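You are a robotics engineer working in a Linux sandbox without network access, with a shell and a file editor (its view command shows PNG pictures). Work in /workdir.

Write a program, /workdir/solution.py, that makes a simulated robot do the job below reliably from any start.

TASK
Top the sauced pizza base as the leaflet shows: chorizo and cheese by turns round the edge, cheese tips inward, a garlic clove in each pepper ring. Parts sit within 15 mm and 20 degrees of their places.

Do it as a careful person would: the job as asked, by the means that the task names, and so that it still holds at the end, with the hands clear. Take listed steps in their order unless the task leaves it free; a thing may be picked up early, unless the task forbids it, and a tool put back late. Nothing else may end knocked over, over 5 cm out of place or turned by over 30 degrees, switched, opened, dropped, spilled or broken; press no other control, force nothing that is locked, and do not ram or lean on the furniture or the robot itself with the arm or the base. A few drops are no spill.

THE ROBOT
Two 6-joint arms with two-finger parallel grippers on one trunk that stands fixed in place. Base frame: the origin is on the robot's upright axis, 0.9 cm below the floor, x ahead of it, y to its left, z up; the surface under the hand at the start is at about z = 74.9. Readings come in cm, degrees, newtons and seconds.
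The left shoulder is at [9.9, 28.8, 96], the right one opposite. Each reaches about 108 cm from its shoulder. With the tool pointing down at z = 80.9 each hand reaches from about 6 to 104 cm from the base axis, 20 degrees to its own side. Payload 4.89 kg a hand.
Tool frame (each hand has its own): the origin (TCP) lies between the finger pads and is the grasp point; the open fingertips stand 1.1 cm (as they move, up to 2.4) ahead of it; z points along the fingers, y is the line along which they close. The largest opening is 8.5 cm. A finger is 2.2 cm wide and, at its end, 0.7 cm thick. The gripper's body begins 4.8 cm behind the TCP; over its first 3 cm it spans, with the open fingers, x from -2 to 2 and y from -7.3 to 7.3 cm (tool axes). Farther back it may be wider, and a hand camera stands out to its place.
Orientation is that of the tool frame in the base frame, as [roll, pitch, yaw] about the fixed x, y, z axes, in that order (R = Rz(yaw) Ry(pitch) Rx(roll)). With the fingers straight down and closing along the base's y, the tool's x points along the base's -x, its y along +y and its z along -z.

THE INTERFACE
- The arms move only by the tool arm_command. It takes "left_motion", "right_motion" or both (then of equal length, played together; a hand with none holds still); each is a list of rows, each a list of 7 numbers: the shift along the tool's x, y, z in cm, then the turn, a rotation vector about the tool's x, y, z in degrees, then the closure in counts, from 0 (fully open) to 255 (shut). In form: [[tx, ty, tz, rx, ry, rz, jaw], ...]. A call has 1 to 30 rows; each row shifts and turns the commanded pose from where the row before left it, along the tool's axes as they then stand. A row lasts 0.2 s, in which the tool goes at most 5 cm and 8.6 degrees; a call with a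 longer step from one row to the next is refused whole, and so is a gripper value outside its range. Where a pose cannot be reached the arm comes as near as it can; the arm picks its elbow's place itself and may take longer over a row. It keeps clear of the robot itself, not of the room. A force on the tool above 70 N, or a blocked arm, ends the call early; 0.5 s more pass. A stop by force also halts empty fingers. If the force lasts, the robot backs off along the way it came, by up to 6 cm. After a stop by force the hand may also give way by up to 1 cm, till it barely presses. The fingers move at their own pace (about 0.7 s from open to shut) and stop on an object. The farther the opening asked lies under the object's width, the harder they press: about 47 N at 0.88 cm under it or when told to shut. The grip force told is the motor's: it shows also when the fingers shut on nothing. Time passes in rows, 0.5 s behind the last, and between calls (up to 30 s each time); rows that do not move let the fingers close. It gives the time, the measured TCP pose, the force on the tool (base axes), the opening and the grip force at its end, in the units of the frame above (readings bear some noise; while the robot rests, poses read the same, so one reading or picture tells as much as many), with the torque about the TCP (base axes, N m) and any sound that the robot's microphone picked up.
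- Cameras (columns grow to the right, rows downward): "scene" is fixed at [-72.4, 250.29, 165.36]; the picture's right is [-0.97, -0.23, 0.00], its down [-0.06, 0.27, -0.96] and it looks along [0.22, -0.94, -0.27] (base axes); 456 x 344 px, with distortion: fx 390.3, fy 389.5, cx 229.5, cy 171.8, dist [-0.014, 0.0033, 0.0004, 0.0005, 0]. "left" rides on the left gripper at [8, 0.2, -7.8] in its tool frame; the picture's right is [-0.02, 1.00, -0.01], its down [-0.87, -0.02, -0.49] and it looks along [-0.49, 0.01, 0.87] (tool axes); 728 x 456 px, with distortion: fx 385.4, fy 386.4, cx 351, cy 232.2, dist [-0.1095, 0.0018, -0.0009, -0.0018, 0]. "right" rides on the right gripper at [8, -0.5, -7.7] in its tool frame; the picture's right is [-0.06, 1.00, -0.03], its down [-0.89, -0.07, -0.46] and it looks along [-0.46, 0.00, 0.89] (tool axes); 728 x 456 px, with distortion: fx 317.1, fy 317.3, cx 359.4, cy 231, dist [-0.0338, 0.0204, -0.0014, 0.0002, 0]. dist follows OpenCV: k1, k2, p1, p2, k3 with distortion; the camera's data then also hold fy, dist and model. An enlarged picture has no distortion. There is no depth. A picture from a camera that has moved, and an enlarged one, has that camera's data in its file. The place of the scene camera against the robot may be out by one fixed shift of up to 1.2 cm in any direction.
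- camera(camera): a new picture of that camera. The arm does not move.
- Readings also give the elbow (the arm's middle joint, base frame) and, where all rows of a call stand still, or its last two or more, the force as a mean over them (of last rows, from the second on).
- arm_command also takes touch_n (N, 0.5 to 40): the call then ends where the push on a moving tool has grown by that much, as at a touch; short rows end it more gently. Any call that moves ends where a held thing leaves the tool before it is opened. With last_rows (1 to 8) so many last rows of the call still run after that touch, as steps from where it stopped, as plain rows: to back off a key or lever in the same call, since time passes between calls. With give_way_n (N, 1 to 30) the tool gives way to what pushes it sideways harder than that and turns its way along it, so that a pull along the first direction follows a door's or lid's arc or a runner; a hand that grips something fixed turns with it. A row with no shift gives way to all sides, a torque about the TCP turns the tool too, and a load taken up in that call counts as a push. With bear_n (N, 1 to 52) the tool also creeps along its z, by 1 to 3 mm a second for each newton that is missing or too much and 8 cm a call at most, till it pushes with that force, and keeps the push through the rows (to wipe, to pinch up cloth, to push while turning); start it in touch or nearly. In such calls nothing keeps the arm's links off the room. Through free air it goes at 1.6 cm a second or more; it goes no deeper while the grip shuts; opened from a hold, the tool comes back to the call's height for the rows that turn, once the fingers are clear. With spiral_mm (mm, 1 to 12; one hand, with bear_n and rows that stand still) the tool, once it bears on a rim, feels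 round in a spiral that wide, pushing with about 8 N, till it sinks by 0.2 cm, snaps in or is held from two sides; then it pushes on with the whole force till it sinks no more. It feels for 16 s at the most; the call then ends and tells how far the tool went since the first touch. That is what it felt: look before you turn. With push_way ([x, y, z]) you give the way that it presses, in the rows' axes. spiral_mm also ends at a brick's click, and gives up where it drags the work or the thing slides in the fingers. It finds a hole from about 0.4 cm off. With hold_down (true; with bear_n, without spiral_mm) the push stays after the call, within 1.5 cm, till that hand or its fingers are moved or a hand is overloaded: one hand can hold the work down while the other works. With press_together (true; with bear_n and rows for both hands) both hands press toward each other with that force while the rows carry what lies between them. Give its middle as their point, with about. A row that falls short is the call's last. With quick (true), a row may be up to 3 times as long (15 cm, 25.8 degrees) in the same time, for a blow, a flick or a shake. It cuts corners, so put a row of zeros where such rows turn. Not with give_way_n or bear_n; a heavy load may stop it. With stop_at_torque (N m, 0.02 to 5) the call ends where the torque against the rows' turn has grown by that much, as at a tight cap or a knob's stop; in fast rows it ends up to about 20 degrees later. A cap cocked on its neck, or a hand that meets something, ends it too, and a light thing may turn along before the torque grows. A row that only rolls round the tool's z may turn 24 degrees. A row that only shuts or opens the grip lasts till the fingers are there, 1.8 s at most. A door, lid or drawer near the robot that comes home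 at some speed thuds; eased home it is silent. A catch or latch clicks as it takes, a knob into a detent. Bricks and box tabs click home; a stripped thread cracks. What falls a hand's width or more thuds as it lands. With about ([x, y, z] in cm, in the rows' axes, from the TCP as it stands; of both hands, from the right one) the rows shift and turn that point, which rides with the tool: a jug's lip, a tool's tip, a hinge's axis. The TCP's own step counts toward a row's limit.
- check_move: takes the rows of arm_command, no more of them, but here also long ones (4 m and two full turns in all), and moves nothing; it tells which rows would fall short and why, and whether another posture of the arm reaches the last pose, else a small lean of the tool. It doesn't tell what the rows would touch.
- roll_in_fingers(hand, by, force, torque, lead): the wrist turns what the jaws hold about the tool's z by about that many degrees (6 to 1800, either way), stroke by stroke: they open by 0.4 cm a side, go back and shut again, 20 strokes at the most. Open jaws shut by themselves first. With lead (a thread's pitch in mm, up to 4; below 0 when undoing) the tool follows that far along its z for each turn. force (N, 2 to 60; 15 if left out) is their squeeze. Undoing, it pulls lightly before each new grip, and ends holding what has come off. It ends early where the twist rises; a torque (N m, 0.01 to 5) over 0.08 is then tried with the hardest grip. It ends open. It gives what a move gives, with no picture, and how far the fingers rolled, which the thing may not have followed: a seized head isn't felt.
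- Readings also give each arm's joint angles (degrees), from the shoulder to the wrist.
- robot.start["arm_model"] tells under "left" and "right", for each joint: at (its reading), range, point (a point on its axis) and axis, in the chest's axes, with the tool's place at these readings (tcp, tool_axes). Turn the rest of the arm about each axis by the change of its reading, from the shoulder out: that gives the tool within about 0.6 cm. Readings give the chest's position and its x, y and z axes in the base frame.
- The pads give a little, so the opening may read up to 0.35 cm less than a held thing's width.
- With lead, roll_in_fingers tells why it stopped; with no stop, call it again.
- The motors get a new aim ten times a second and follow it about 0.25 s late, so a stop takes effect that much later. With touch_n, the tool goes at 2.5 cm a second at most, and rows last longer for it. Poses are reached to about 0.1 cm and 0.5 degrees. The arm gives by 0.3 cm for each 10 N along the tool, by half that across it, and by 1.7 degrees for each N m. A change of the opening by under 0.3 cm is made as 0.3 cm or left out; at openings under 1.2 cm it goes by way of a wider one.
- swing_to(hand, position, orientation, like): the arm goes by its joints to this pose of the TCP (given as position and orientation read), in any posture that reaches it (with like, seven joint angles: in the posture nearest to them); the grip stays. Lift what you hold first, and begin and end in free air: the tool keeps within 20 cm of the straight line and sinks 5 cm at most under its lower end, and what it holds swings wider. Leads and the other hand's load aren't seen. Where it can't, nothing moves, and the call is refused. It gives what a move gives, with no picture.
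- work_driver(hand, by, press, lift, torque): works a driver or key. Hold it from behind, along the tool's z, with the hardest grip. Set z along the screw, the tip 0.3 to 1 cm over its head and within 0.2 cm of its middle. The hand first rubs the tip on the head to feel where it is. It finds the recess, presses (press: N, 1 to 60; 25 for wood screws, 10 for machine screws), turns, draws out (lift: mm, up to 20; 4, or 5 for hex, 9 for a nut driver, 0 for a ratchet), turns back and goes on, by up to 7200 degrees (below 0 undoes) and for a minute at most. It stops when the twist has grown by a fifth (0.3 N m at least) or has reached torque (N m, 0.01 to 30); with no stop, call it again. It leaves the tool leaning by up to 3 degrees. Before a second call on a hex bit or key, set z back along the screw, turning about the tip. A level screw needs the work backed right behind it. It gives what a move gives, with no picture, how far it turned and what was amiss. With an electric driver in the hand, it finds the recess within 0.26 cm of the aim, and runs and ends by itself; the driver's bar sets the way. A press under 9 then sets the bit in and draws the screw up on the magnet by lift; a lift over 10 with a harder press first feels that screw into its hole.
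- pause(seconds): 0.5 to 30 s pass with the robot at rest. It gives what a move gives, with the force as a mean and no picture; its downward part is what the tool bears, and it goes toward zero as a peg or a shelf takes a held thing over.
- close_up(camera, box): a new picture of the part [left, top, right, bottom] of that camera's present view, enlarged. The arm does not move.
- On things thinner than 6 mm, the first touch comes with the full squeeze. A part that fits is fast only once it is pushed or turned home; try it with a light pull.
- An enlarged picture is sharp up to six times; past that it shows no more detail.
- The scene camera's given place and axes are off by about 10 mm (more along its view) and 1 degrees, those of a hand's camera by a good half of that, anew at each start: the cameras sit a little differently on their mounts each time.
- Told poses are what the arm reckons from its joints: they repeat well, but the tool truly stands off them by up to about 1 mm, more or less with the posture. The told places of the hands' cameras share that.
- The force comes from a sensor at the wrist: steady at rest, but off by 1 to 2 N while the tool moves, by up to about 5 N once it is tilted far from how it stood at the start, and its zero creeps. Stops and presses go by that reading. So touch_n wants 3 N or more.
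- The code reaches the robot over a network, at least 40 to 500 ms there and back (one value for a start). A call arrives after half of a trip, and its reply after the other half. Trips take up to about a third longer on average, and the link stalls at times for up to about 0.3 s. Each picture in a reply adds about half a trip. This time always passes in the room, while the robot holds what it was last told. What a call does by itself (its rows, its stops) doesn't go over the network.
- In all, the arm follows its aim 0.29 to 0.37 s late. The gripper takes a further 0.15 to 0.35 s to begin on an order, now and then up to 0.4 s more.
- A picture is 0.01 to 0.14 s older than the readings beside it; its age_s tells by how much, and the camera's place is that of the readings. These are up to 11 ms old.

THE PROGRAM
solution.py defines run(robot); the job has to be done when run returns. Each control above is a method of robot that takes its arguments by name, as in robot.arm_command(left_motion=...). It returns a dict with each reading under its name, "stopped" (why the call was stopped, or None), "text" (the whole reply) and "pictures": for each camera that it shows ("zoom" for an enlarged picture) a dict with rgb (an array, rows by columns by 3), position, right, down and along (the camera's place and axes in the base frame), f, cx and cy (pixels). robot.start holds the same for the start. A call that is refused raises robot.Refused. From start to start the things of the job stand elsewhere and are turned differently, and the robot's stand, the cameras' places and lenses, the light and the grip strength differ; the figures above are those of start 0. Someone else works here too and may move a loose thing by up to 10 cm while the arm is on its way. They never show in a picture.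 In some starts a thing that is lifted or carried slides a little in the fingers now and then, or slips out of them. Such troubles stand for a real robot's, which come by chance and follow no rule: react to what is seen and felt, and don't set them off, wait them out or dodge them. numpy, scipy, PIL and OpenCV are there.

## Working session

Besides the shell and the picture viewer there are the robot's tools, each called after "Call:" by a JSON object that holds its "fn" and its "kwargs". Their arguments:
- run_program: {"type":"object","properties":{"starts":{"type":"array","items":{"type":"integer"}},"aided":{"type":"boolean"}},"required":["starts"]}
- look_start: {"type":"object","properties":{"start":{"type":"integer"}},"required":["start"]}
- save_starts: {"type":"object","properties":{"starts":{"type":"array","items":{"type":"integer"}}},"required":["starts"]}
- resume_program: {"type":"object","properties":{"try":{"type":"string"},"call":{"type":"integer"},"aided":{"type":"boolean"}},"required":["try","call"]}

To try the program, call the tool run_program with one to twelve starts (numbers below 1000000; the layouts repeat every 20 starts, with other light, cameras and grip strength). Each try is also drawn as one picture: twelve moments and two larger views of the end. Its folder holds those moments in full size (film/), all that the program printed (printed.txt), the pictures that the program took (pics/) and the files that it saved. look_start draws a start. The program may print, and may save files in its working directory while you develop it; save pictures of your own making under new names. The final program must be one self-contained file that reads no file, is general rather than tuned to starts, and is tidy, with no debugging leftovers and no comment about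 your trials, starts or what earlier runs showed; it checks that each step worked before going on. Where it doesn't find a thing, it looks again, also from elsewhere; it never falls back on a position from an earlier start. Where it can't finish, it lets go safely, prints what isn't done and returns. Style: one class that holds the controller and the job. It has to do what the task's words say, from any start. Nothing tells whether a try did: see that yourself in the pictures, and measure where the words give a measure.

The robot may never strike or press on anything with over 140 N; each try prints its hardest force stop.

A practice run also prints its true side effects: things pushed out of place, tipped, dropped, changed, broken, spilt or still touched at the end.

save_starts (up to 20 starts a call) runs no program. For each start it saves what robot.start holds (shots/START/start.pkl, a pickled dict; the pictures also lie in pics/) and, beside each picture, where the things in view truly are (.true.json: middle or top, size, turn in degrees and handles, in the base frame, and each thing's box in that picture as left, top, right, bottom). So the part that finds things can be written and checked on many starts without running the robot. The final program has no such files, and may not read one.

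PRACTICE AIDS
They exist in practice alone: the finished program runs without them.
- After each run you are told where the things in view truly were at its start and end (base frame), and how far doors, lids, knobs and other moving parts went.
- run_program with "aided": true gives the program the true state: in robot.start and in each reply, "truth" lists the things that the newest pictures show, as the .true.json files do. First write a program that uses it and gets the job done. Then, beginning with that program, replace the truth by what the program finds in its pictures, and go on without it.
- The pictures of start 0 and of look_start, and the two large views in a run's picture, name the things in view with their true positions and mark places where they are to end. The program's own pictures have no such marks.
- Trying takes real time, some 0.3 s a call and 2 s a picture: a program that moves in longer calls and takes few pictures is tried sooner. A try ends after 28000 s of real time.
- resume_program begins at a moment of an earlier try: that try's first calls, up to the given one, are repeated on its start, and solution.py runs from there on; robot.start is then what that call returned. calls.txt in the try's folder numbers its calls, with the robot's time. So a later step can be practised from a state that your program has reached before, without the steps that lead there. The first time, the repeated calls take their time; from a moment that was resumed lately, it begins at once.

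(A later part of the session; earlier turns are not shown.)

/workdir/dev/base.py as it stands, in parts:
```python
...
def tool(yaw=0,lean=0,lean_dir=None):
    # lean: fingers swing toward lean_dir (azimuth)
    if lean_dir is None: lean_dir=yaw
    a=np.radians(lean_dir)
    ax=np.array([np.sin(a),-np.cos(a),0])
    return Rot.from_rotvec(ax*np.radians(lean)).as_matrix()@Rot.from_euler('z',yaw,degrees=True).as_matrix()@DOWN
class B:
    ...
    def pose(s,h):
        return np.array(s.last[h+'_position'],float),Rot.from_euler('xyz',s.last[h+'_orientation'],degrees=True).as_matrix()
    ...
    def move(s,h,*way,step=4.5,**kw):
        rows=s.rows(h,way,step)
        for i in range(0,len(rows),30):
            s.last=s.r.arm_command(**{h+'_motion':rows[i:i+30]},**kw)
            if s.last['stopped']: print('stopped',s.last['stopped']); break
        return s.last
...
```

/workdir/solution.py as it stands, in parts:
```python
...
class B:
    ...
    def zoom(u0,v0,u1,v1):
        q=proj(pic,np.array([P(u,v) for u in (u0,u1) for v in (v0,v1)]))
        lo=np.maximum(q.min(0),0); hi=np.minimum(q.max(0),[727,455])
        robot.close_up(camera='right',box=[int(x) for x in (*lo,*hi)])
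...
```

View /workdir/dev/leaf0.png

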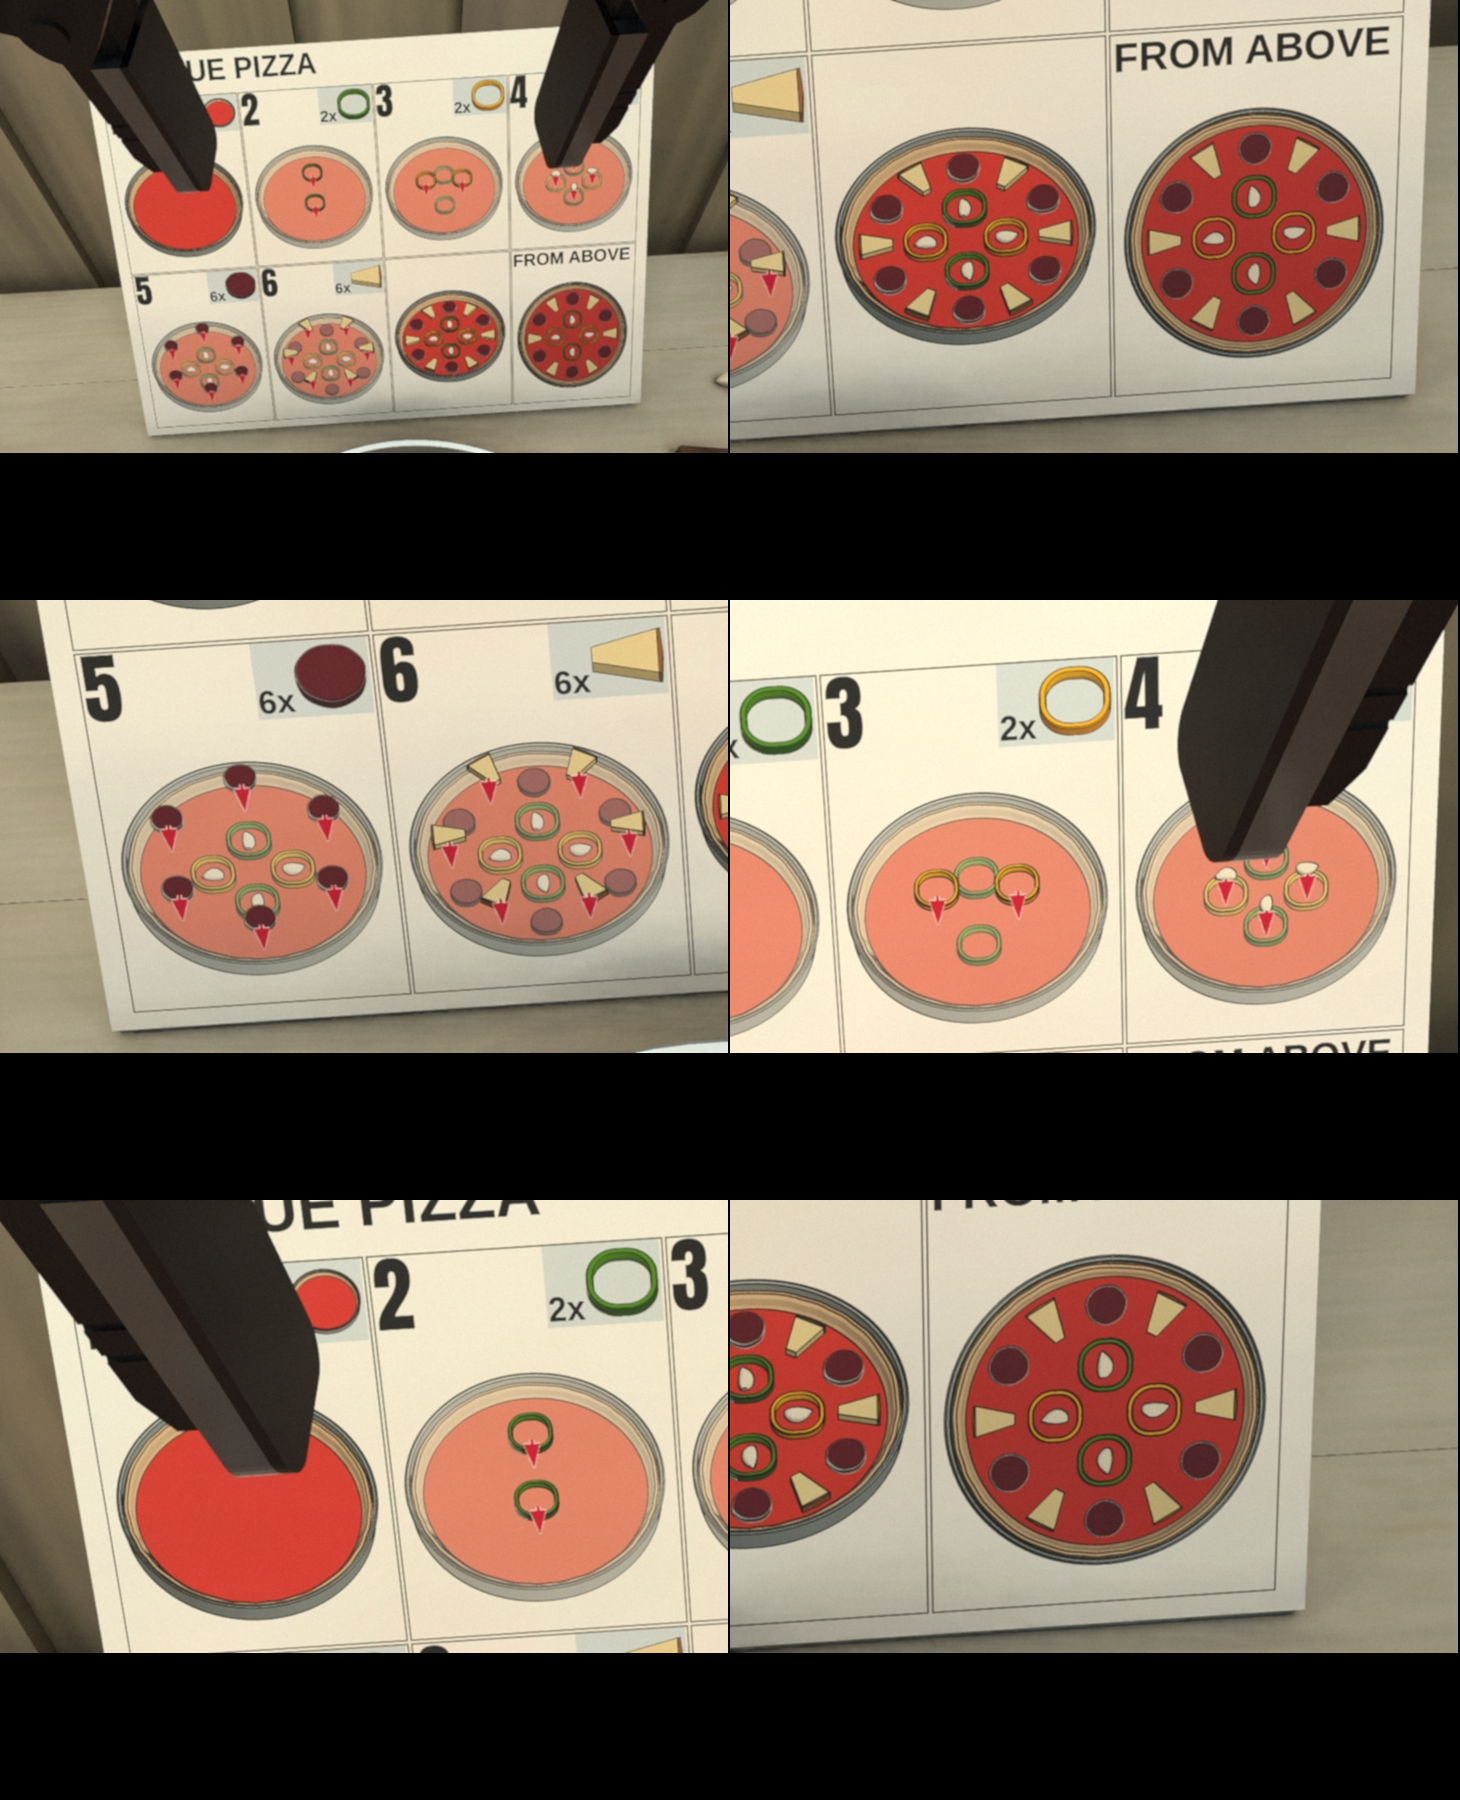

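```bash
cd /workdir; cat > dev/geo.py <<'E'
import cv2,json,numpy as np,glob,pickle
def load(f):
    d=json.load(open(f[:-4]+'.json'))
    for k in ('position','right','down','along','dist'):
        if k in d: d[k]=np.array(d[k],float)
    d['rgb']=cv2.imread(f)[...,::-1].copy()
    return d
def proj(pic,P):
    c=(np.asarray(P,float)-pic['position'])@np.array([pic['right'],pic['down'],pic['along']]).T
    x=c[...,0]/c[...,2]; y=c[...,1]/c[...,2]
    k1,k2,p1,p2,k3=pic.get('dist',np.zeros(5)); r=x*x+y*y; g=1+k1*r+k2*r*r+k3*r**3
    return np.stack([pic['f']*(x*g+2*p1*x*y+p2*(r+2*x*x))+pic['cx'],pic.get('fy',pic['f'])*(y*g+p1*(r+2*y*y)+2*p2*x*y)+pic['cy']],-1)
def samp(pic,P):
    q=proj(pic,P).astype(np.float32)
    return cv2.remap(pic['rgb'],q[...,0],q[...,1],cv2.INTER_CUBIC)
E
cat > dev/l.py <<'E'
from geo import *
outs=[]
for s,c,(w,d,h) in ((0,[99.4,-4.5,87.5],[40,18.4,25.3]),(22,[92.6,-8.6,86.8],[42.6,19.5,26.9])):
    pic=load(sorted(glob.glob(f'../runs/004_start{s}/pics/*zoom.png'))[-1])
    a=np.radians(55)
    u,v=np.meshgrid(np.linspace(.22*w,.52*w,900),np.linspace(.05*w,.35*w,900))
    P=np.array(c)+u[...,None]*[0,-1,0]+v[...,None]*np.array([-np.cos(a),0,-np.sin(a)])
    outs.append(samp(pic,P))
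cv2.imwrite('above.png',np.hstack(outs)[...,::-1])
E
cd dev; python3 l.py
```

```text
(no output)
```

View /workdir/dev/above.png

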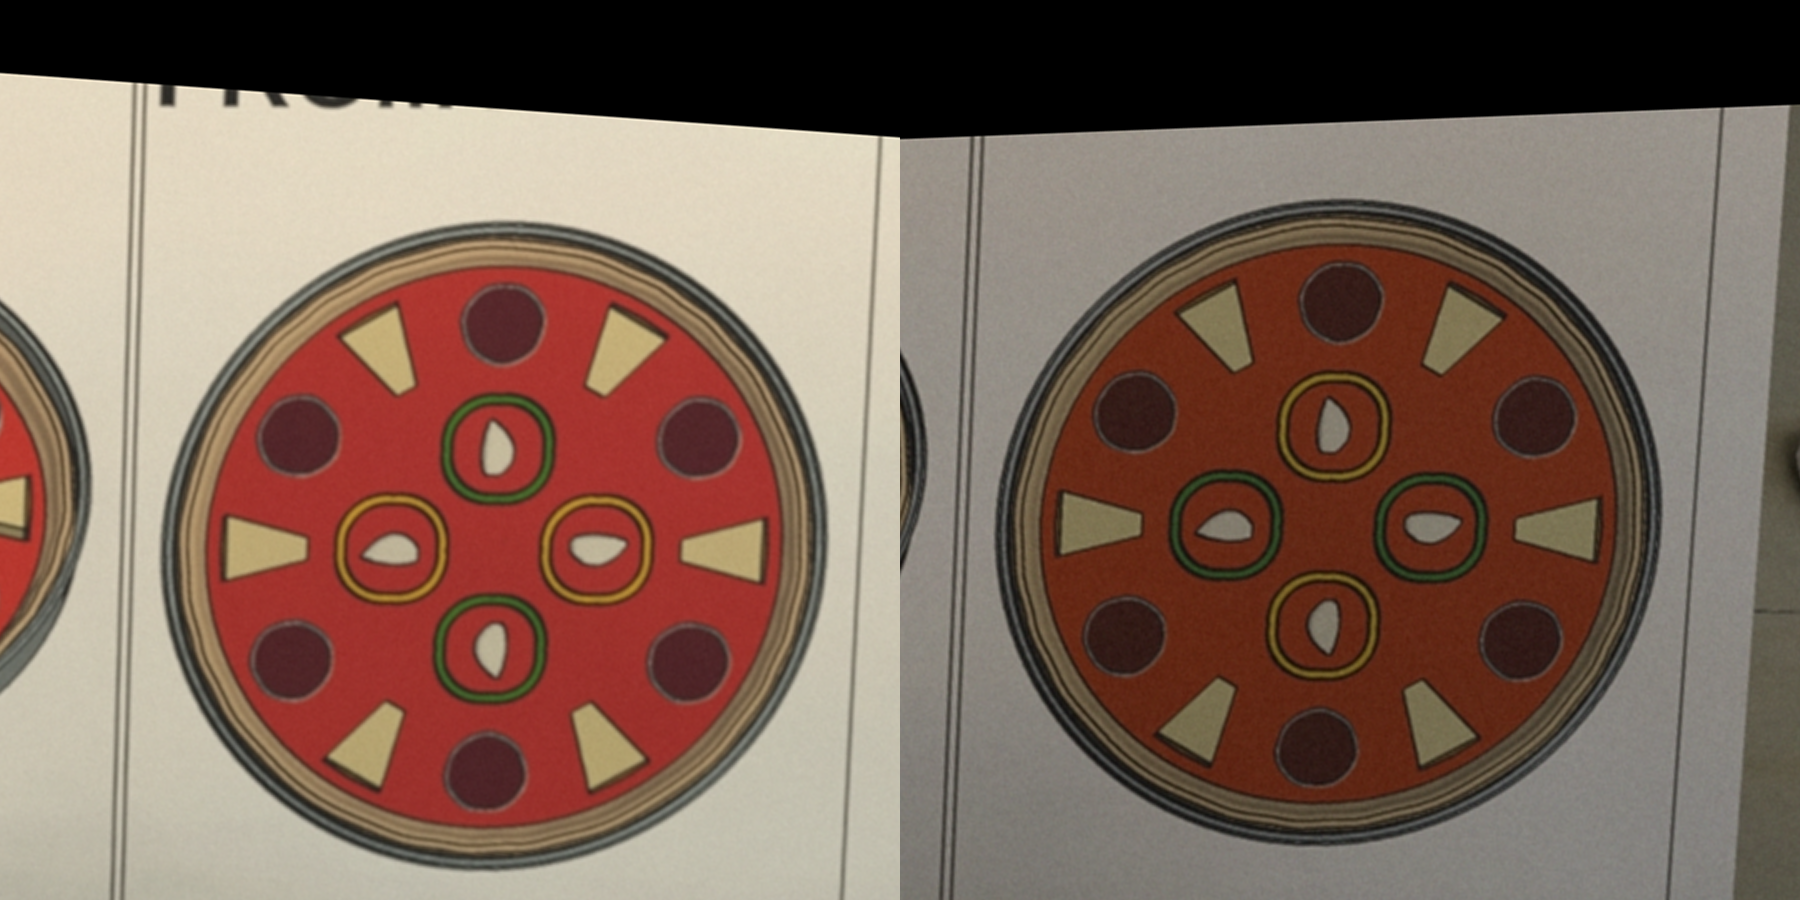

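View /workdir/dev/mont2.png

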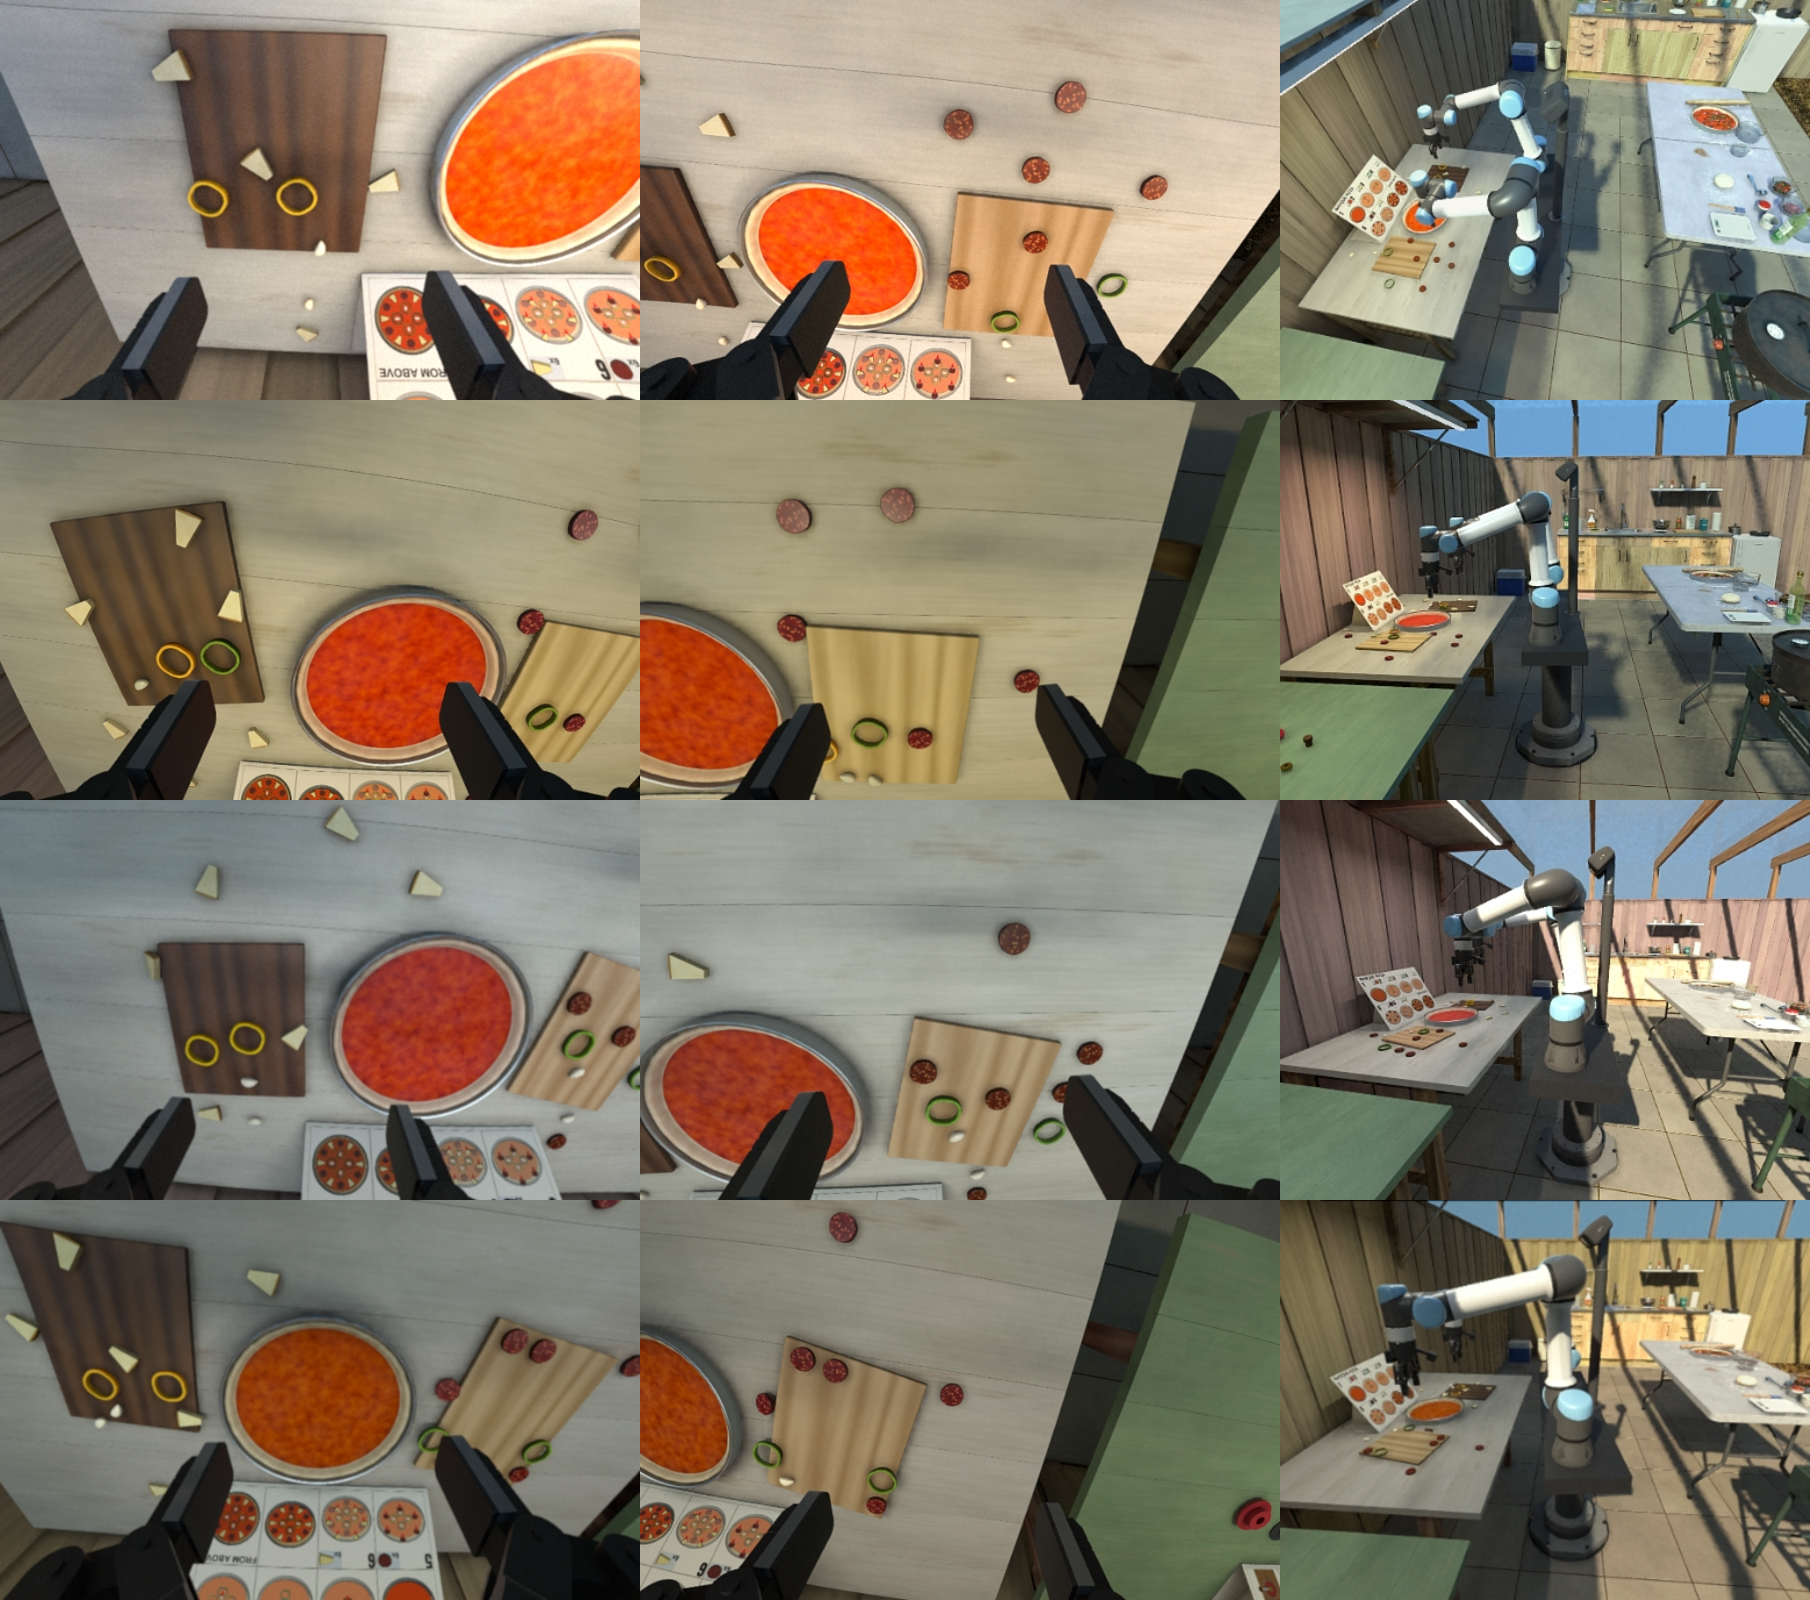

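```bash
cd /workdir; python3 - <<'E'
import cv2,glob,numpy as np
fs=sorted(glob.glob(f'runs/004_start22/pics/*zoom.png'))
a=cv2.imread(fs[0])[::-1,::-1]; b=cv2.imread('runs/003_start2/pics/017_right.png')[::-1,::-1][:453]
cv2.imwrite('dev/t.png',np.hstack([a,b]))
E
```

```text
(no output)
```

View /workdir/dev/t.png

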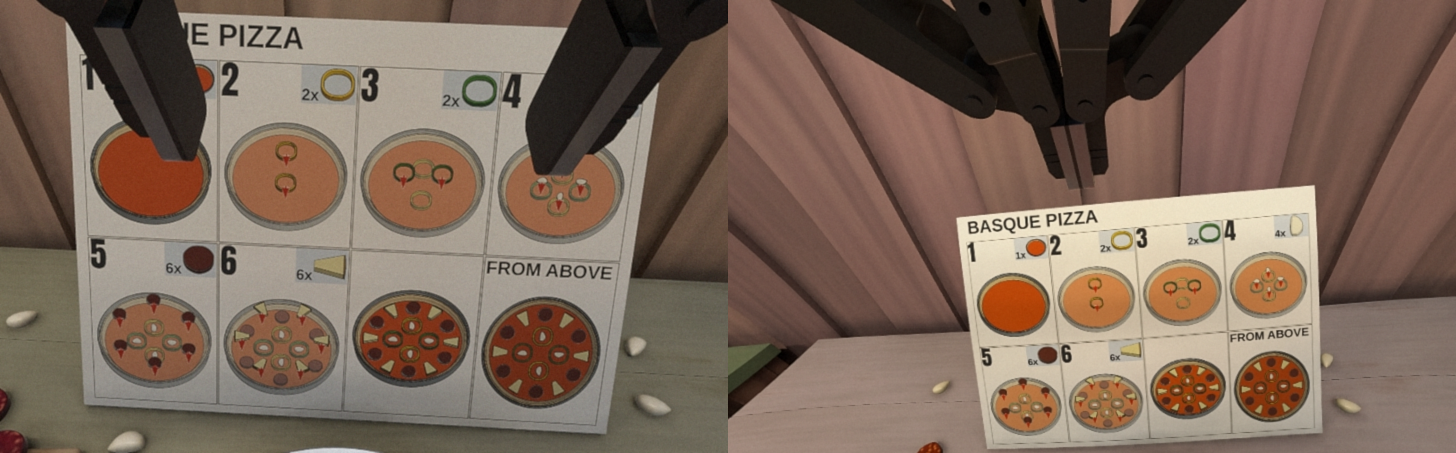

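```bash
cd /workdir; cat > dev/c.py <<'E'
import pickle,numpy as np
from scipy.spatial.transform import Rotation as Rot
np.set_printoptions(precision=2,suppress=True,linewidth=200)
A=[]
for s in range(20):
    d=pickle.load(open(f'shots/{s}/start.pkl','rb'))
    for h in ('left','right'):
        R=Rot.from_euler('xyz',d[h+'_orientation'],degrees=True).as_matrix(); p=d['pictures'][h]
        a=R.T@p['along']
        A.append([*(R.T@(p['position']-d[h+'_position'])),np.degrees(np.arctan2(-a[0],a[2])),np.degrees(a[1]),np.degrees((R.T@p['right'])[0]),p['f'],*p['dist'][:2],d['arm_model'][h]['point'][0][0],abs(d['arm_model'][h]['point'][0][1]),d['chest position'][2]])
A=np.array(A); print(A.min(0)); print(A.max(0)); print(np.sort(A[:,3]))
E
python3 dev/c.py
cat dev/base.py > solution.py; cat > dev/collect.py <<'E'
import json,time
def proj(pic,P):
    c=(np.asarray(P,float)-pic['position'])@np.array([pic['right'],pic['down'],pic['along']]).T
    x=c[...,0]/c[...,2]; y=c[...,1]/c[...,2]
    k1,k2,p1,p2,k3=pic.get('dist',np.zeros(5)); r=x*x+y*y; g=1+k1*r+k2*r*r+k3*r**3
    return np.stack([pic['f']*(x*g+2*p1*x*y+p2*(r+2*x*x))+pic['cx'],pic.get('fy',pic['f'])*(y*g+p1*(r+2*y*y)+2*p2*x*y)+pic['cy']],-1)
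def run(robot):
    b=B(robot); T=[]; log=[]; t0=time.time()
    def note(r):
        for t in r.get('truth') or []:
            if not any(u['name']==t['name'] and np.linalg.norm(np.subtract(u['centre'],t['centre']))<.5 for u in T): T.append(dict(t,seen=len(log)))
    note(robot.start)
    mount={}
    for h in ('left','right'):
        p,R=b.pose(h); pic=robot.start['pictures'][h]
        mount[h]=(R.T@(pic['position']-p),np.array([pic['right'],pic['down'],pic['along']])@R)
    def go(h,p,R):
        b.move(h,(p,R),(p,R),(p,R))
    def shot(h,tag,P=None,rad=0):
        p,R=b.pose(h)
        if P is None: r=robot.camera(camera=h)
        else:
            A=mount[h][1]@R.T
            pic=dict(robot.start['pictures'][h],position=p+R@mount[h][0],right=A[0],down=A[1],along=A[2])
            q=proj(pic,P); k=rad*pic['f']/((P-pic['position'])@A[2])
            box=[max(0,q[0]-1.6*k),max(0,q[1]-k),min(727,q[0]+1.6*k),min(455,q[1]+k)]
            try: r=robot.close_up(camera=h,box=[int(x) for x in box])
            except robot.Refused as e: print(e); return
        note(r); log.append(dict(hand=h,tag=tag,p=p.tolist(),R=R.tolist(),P=None if P is None else list(P)))
    def camat(h,c,yaw,look):
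        a=mount[h][1][2]; tilt=np.degrees(np.arctan2(-a[0],a[2]))
        R=tool(yaw,look-tilt); go(h,np.array(c)-R@mount[h][0],R)
    for h,sg in (('left',1),('right',-1)):
        p,R=b.pose(h); b.move(h,([p[0],p[1],108],R))
    for h,sg in (('left',1),('right',-1)):
        go(h,[45,sg*50,108],tool())
    for h,sg in (('left',1),('right',-1)):
        for x,y in ((33,42),(52,42),(70,42),(86,42),(82,18),(68,16),(52,14),(33,14)):
            camat(h,[x,sg*y,115],0,15 if x<75 else 28); shot(h,'survey')
        pz=[t for t in T if 'pizza' in t['name']]
        c=np.array(pz[0]['centre']) if pz else np.array([70,0,76.])
        for yaw,off,z in ((0,9,113),(80,6,113),(-80,6,113),(0,4,98)):
            a=np.radians(yaw-sg*30)
            camat(h,[c[0]-off*np.cos(a),c[1]-off*np.sin(a),z],yaw-sg*30,22); shot(h,'pizza')
        shot(h,'sauce',c,3)
        camat(h,[c[0]-8,c[1]+sg*8,114],0,50); shot(h,'leaflet')
        go(h,[50,sg*25,108],tool())
        mine=[t for t in T if t['size'][0]<7 and t['centre'][1]*sg>0]
        for t in mine:
            P=np.array(t['centre'])
            for dy in (-8,10):
                cx=min(P[0]-7,84); 
                camat(h,[cx,P[1]+sg*dy,114 if P[0]>c[0]-2 else 102],0,26); shot(h,'near',P,4.5)
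        p,R=b.pose(h); b.move(h,([p[0],p[1],108],R),([45,sg*50,108],tool()))
        shot(h,'park')
    json.dump(dict(T=T,log=log),open('data.json','w'))
    print(len(T),len(log),time.time()-t0)
E
cat dev/collect.py >> solution.py
```

```text
[  7.3   -0.6   -8.    20.46  -2.98  -6.09 256.4   -0.11  -0.01   6.    42.    95.98]
[  8.55   0.61  -7.31  29.93   3.79   6.33 385.4   -0.03   0.05   6.    42.    96.03]
[20.46 20.66 20.79 20.86 20.94 21.   21.22 21.27 22.18 22.38 22.73 22.88 23.   23.28 23.63 23.66 23.81 23.88 24.17 24.2  24.24 24.95 25.04 25.13 25.93 26.41 26.49 26.73 26.93 26.97 27.2  27.24 27.28
 28.37 28.45 29.19 29.44 29.64 29.72 29.93]
```

Call:
{"fn": "run_program", "kwargs": {"starts": [0,1,3,7], "aided": true}}

```text
start 0: the program ran to its end; ended at 182 s after 144 calls; force stops 0; side effects: none; picture: runs/005_start0/film.png
truly, at the start (base frame, cm): chorizo slice middle [61.8, 38.3, 76.6], turned 92.0 degrees; sheep cheese piece middle [54.8, -22.4, 76.1], turned -170.0 degrees; chorizo slice middle [60.8, 31.9, 76.6], turned -177.0 degrees; sheep cheese piece middle [50.3, -7.3, 75.4], turned 69.0 degrees; sheep cheese piece middle [54.2, -32.1, 76.4], turned 130.0 degrees; chorizo slice middle [77.8, 41.6, 75.3], turned -120.0 degrees; sheep cheese piece middle [60.0, -52.3, 75.4], turned -68.0 degrees; chorizo slice middle [54.5, 22.0, 76.6], turned -142.0 degrees; sheep cheese piece middle [60.6, -41.2, 76.6], turned 111.0 degrees; chorizo slice middle [84.2, 24.4, 76.6], turned 157.0 degrees; green pepper ring middle [78.7, -39.7, 76.6], turned -115.0 degrees; garlic clove middle [96.4, 34.3, 75.5], turned -80.0 degrees; yellow pepper ring middle [72.9, -29.9, 76.6], turned 134.0 degrees; garlic clove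 middle [91.9, -33.1, 75.5], turned 74.0 degrees; green pepper ring middle [72.4, 21.2, 76.6], turned 85.0 degrees; garlic clove middle [82.7, 18.4, 76.8], turned -141.0 degrees
truly, at the end (base frame, cm): chorizo slice middle [61.8, 38.3, 76.6], turned 92.0 degrees; sheep cheese piece middle [54.8, -22.4, 76.1], turned -170.0 degrees; chorizo slice middle [60.8, 31.9, 76.6], turned -177.0 degrees; sheep cheese piece middle [50.3, -7.3, 75.4], turned 69.0 degrees; chorizo slice middle [46.6, 23.6, 75.3], turned 125.0 degrees; sheep cheese piece middle [54.2, -32.1, 76.4], turned 130.0 degrees; chorizo slice middle [77.8, 41.6, 75.3], turned -120.0 degrees; sheep cheese piece middle [60.0, -52.3, 75.4], turned -68.0 degrees; chorizo slice middle [54.5, 22.0, 76.6], turned -142.0 degrees; sheep cheese piece middle [60.6, -41.2, 76.6], turned 111.0 degrees; chorizo slice middle [84.2, 24.4, 76.6], turned 157.0 degrees; sheep cheese piece middle [43.9, -11.3, 75.4], turned -153.0 degrees; green pepper ring middle [78.7, -39.7, 76.6], turned -115.0 degrees; garlic clove middle [96.4, 34.3, 75.5], turned -80.0 degrees; yellow pepper ring middle [72.9, -29.9, 76.6], turned 134.0 degrees; garlic clove middle [91.9, -33.1, 75.5], turned 74.0 degrees
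24 70 129.12522506713867

start 1: the program ran to its end; ended at 212 s after 144 calls; force stops 0; side effects: none; picture: runs/005_start1/film.png
truly, at the start (base frame, cm): chorizo slice middle [52.1, 5.8, 74.0], turned 141.0 degrees; sheep cheese piece middle [105.6, -32.6, 74.1], turned -18.0 degrees; chorizo slice middle [81.4, 15.3, 75.3], turned 60.0 degrees; sheep cheese piece middle [49.7, -14.8, 74.1], turned 144.0 degrees; chorizo slice middle [55.7, -7.8, 74.0], turned -99.0 degrees; sheep cheese piece middle [81.7, -54.1, 74.1], turned 22.0 degrees; chorizo slice middle [82.2, 32.6, 75.3], turned 149.0 degrees; sheep cheese piece middle [81.3, -26.5, 75.4], turned -175.0 degrees; chorizo slice middle [64.6, 24.3, 75.3], turned -137.0 degrees; sheep cheese piece middle [91.7, -26.0, 75.4], turned -136.0 degrees; chorizo slice middle [50.7, 25.3, 74.0], turned -3.0 degrees; sheep cheese piece middle [86.9, -44.9, 75.4], turned 131.0 degrees; green pepper ring middle [81.3, 41.4, 74.1], turned -44.0 degrees; garlic clove middle [91.6, 37.4, 74.3], turned 91.0 degrees; yellow pepper ring middle [83.6, 21.4, 75.4], turned 130.0 degrees; garlic clove middle [89.1, -19.6, 74.2], turned 175.0 degrees
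truly, at the end (base frame, cm): chorizo slice middle [52.1, 5.8, 74.0], turned 141.0 degrees; sheep cheese piece middle [105.6, -32.6, 74.1], turned -18.0 degrees; chorizo slice middle [81.4, 15.3, 75.3], turned 60.0 degrees; chorizo slice middle [55.7, -7.8, 74.0], turned -99.0 degrees; sheep cheese piece middle [81.7, -54.1, 74.1], turned 22.0 degrees; chorizo slice middle [82.2, 32.6, 75.3], turned 149.0 degrees; sheep cheese piece middle [81.3, -26.5, 75.4], turned -175.0 degrees; chorizo slice middle [64.6, 24.3, 75.3], turned -137.0 degrees; sheep cheese piece middle [91.7, -26.0, 75.4], turned -136.0 degrees; chorizo slice middle [50.7, 25.3, 74.0], turned -3.0 degrees; sheep cheese piece middle [86.9, -44.9, 75.4], turned 131.0 degrees; green pepper ring middle [81.3, 41.4, 74.1], turned -44.0 degrees; garlic clove middle [91.6, 37.4, 74.3], turned 91.0 degrees; yellow pepper ring middle [83.6, 21.4, 75.4], turned 130.0 degrees; garlic clove middle [89.1, -19.6, 74.2], turned 175.0 degrees; green pepper ring middle [83.3, -39.8, 75.4], turned 72.0 degrees
20 70 142.95170974731445

start 3: the program ran to its end; ended at 196 s after 140 calls; force stops 0; side effects: none; picture: runs/005_start3/film.png
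truly, at the start (base frame, cm): chorizo slice middle [53.9, 35.2, 75.2], turned 8.0 degrees; sheep cheese piece middle [70.7, -37.7, 75.2], turned 167.0 degrees; chorizo slice middle [61.9, 34.3, 75.2], turned -17.0 degrees; sheep cheese piece middle [49.4, -53.0, 74.1], turned -19.0 degrees; chorizo slice middle [81.5, 12.1, 74.1], turned 2.0 degrees; sheep cheese piece middle [58.2, -55.9, 74.1], turned 86.0 degrees; sheep cheese piece middle [48.1, -10.5, 74.1], turned -10.0 degrees; chorizo slice middle [54.3, 29.8, 75.2], turned -103.0 degrees; sheep cheese piece middle [81.9, -22.9, 74.1], turned 160.0 degrees; chorizo slice middle [46.2, 23.0, 74.1], turned -154.0 degrees; sheep cheese piece middle [62.1, -45.4, 75.2], turned 13.0 degrees; green pepper ring middle [74.4, -29.5, 75.2], turned 57.0 degrees; garlic clove middle [76.9, 26.0, 75.4], turned -95.0 degrees; yellow pepper ring middle [66.8, 22.3, 75.2], turned -150.0 degrees; garlic clove middle [78.7, -32.9, 75.4], turned -11.0 degrees; green pepper ring middle [74.8, 13.1, 75.2], turned 24.0 degrees
truly, at the end (base frame, cm): chorizo slice middle [53.9, 35.2, 75.2], turned 8.0 degrees; chorizo slice middle [61.9, 34.3, 75.2], turned -17.0 degrees; chorizo slice middle [81.5, 12.1, 74.1], turned 2.0 degrees; chorizo slice middle [39.9, -1.6, 74.1], turned -106.0 degrees; sheep cheese piece middle [48.1, -10.5, 74.1], turned -10.0 degrees; chorizo slice middle [54.3, 29.8, 75.2], turned -103.0 degrees; sheep cheese piece middle [81.9, -22.9, 74.1], turned 160.0 degrees; chorizo slice middle [46.2, 23.0, 74.1], turned -154.0 degrees; green pepper ring middle [74.4, -29.5, 75.2], turned 57.0 degrees; yellow pepper ring middle [66.8, 22.3, 75.2], turned -150.0 degrees; garlic clove middle [78.7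, -32.9, 75.4], turned -11.0 degrees; green pepper ring middle [74.8, 13.1, 75.2], turned 24.0 degrees; garlic clove middle [93.9, -42.2, 74.2], turned -145.0 degrees; walnut topping board middle [67.0, -34.3, 74.2], turned -87.0 degrees
24 68 135.94976019859314

start 7: the program ran to its end; ended at 185 s after 144 calls; force stops 0; side effects: none; picture: runs/005_start7/film.png
truly, at the start (base frame, cm): chorizo slice middle [43.3, 6.9, 74.1], turned 39.0 degrees; sheep cheese piece middle [61.5, -26.5, 75.4], turned 152.0 degrees; chorizo slice middle [87.3, 37.2, 74.1], turned 41.0 degrees; sheep cheese piece middle [48.3, -35.5, 75.4], turned -167.0 degrees; chorizo slice middle [64.5, 20.8, 75.3], turned -80.0 degrees; sheep cheese piece middle [76.9, -40.6, 74.7], turned -101.0 degrees; chorizo slice middle [54.1, 18.9, 75.3], turned 38.0 degrees; sheep cheese piece middle [49.3, -41.6, 75.4], turned -78.0 degrees; sheep cheese piece middle [42.4, -8.2, 74.2], turned 164.0 degrees; chorizo slice middle [50.9, 44.5, 74.1], turned -131.0 degrees; sheep cheese piece middle [42.5, -28.0, 74.2], turned -23.0 degrees; yellow pepper ring middle [65.2, 30.1, 75.4], turned -167.0 degrees; garlic clove middle [88.4, 26.0, 74.3], turned 36.0 degrees; green pepper ring middle [61.2, 45.6, 74.8], turned 87.0 degrees; garlic clove middle [71.6, -32.9, 75.5], turned -90.0 degrees; yellow pepper ring middle [69.4, -48.1, 75.4], turned -112.0 degrees
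truly, at the end (base frame, cm): chorizo slice middle [43.3, 6.9, 74.1], turned 39.0 degrees; sheep cheese piece middle [61.5, -26.5, 75.4], turned 152.0 degrees; chorizo slice middle [87.3, 37.2, 74.1], turned 41.0 degrees; sheep cheese piece middle [48.3, -35.5, 75.4], turned -167.0 degrees; chorizo slice middle [64.5, 20.8, 75.3], turned -80.0 degrees; sheep cheese piece middle [76.9, -40.6, 74.7], turned -101.0 degrees; chorizo slice middle [54.1, 18.9, 75.3], turned 38.0 degrees; sheep cheese piece middle [49.3, -41.6, 75.4], turned -78.0 degrees; chorizo slice middle [35.3, 6.9, 74.1], turned -33.0 degrees; sheep cheese piece middle [42.4, -8.2, 74.2], turned 164.0 degrees; chorizo slice middle [50.9, 44.5, 74.1], turned -131.0 degrees; sheep cheese piece middle [42.5, -28.0, 74.2], turned -23.0 degrees; yellow pepper ring middle [65.2, 30.1, 75.4], turned -167.0 degrees; green pepper ring middle [61.2, 45.6, 74.8], turned 87.0 degrees; garlic clove middle [71.6, -32.9, 75.5], turned -90.0 degrees; yellow pepper ring middle [69.4, -48.1, 75.4], turned -112.0 degrees
24 70 131.62756061553955
```

```bash
cd /workdir; cat >> dev/geo.py <<'E'
def loadrun(d):
    D=json.load(open(d+'/data.json'))
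    fs=[f for f in sorted(glob.glob(d+'/pics/*.png')) if '/000_' not in f]
    assert len(fs)==len(D['log']),(len(fs),len(D['log']))
    for f,l in zip(fs,D['log']): l['file']=f
    return D
def sheet(ims,cols,w,h):
    out=np.zeros((-(-len(ims)//cols)*h,cols*w,3),np.uint8)
    for k,i in enumerate(ims):
        if i.ndim==2: i=np.dstack([i]*3)
        out[k//cols*h:k//cols*h+h,k%cols*w:k%cols*w+w]=cv2.resize(np.ascontiguousarray(i),(w,h),interpolation=cv2.INTER_AREA)
    return out
def save(n,i): cv2.imwrite('/workdir/dev/'+n,i[...,::-1] if i.ndim==3 else i)
E
cd dev; python3 - <<'E'
from geo import *
D=loadrun('../runs/005_start3')
save('t.png',sheet([load(l['file'])['rgb'] for l in D['log'] if l['hand']=='right' and l['tag']!='near'][:14],4,400,250))
ims=[]
for s in (0,3,7):
    D=loadrun(f'../runs/005_start{s}')
    ims+=[load(l['file'])['rgb'][60:390,200:530] for l in D['log'] if l['tag']=='near'][::2][:20]
    print([(t['name'],t['centre'],t['size'],t['yaw']) for t in D['T'] if t['size'][0]>7])
save('t2.png',sheet(ims,10,160,160))
E
```

```text
[('maple topping board', [70.4, 25.5, 75.5], [23.8, 30.1, 1.2], -102.0), ('sauced pizza base', [71.4, -4.9, 76.6], [30.7, 30.7, 3.4], -76.0), ('leaflet', [99.4, -4.5, 87.5], [40.0, 18.4, 25.3], -90.0), ('walnut topping board', [69.6, -34.7, 75.5], [23.8, 30.1, 1.2], -99.0)]
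[('walnut topping board', [67.0, -34.3, 74.2], [23.4, 26.1, 1.1], -87.0), ('leaflet', [95.2, -5.3, 86.2], [39.8, 18.2, 25.1], -89.0), ('sauced pizza base', [66.9, -6.1, 75.3], [29.6, 29.6, 3.3], -95.0), ('maple topping board', [65.5, 24.9, 74.2], [23.4, 26.1, 1.1], -92.0)]
[('maple topping board', [59.9, 31.1, 74.3], [23.0, 29.1, 1.2], -79.0), ('leaflet', [91.1, -1.8, 86.8], [41.4, 19.0, 26.2], -86.0), ('sauced pizza base', [64.1, -4.0, 75.3], [29.3, 29.3, 3.3], -67.0), ('walnut topping board', [60.5, -37.8, 74.3], [23.0, 29.1, 1.2], -82.0)]
```

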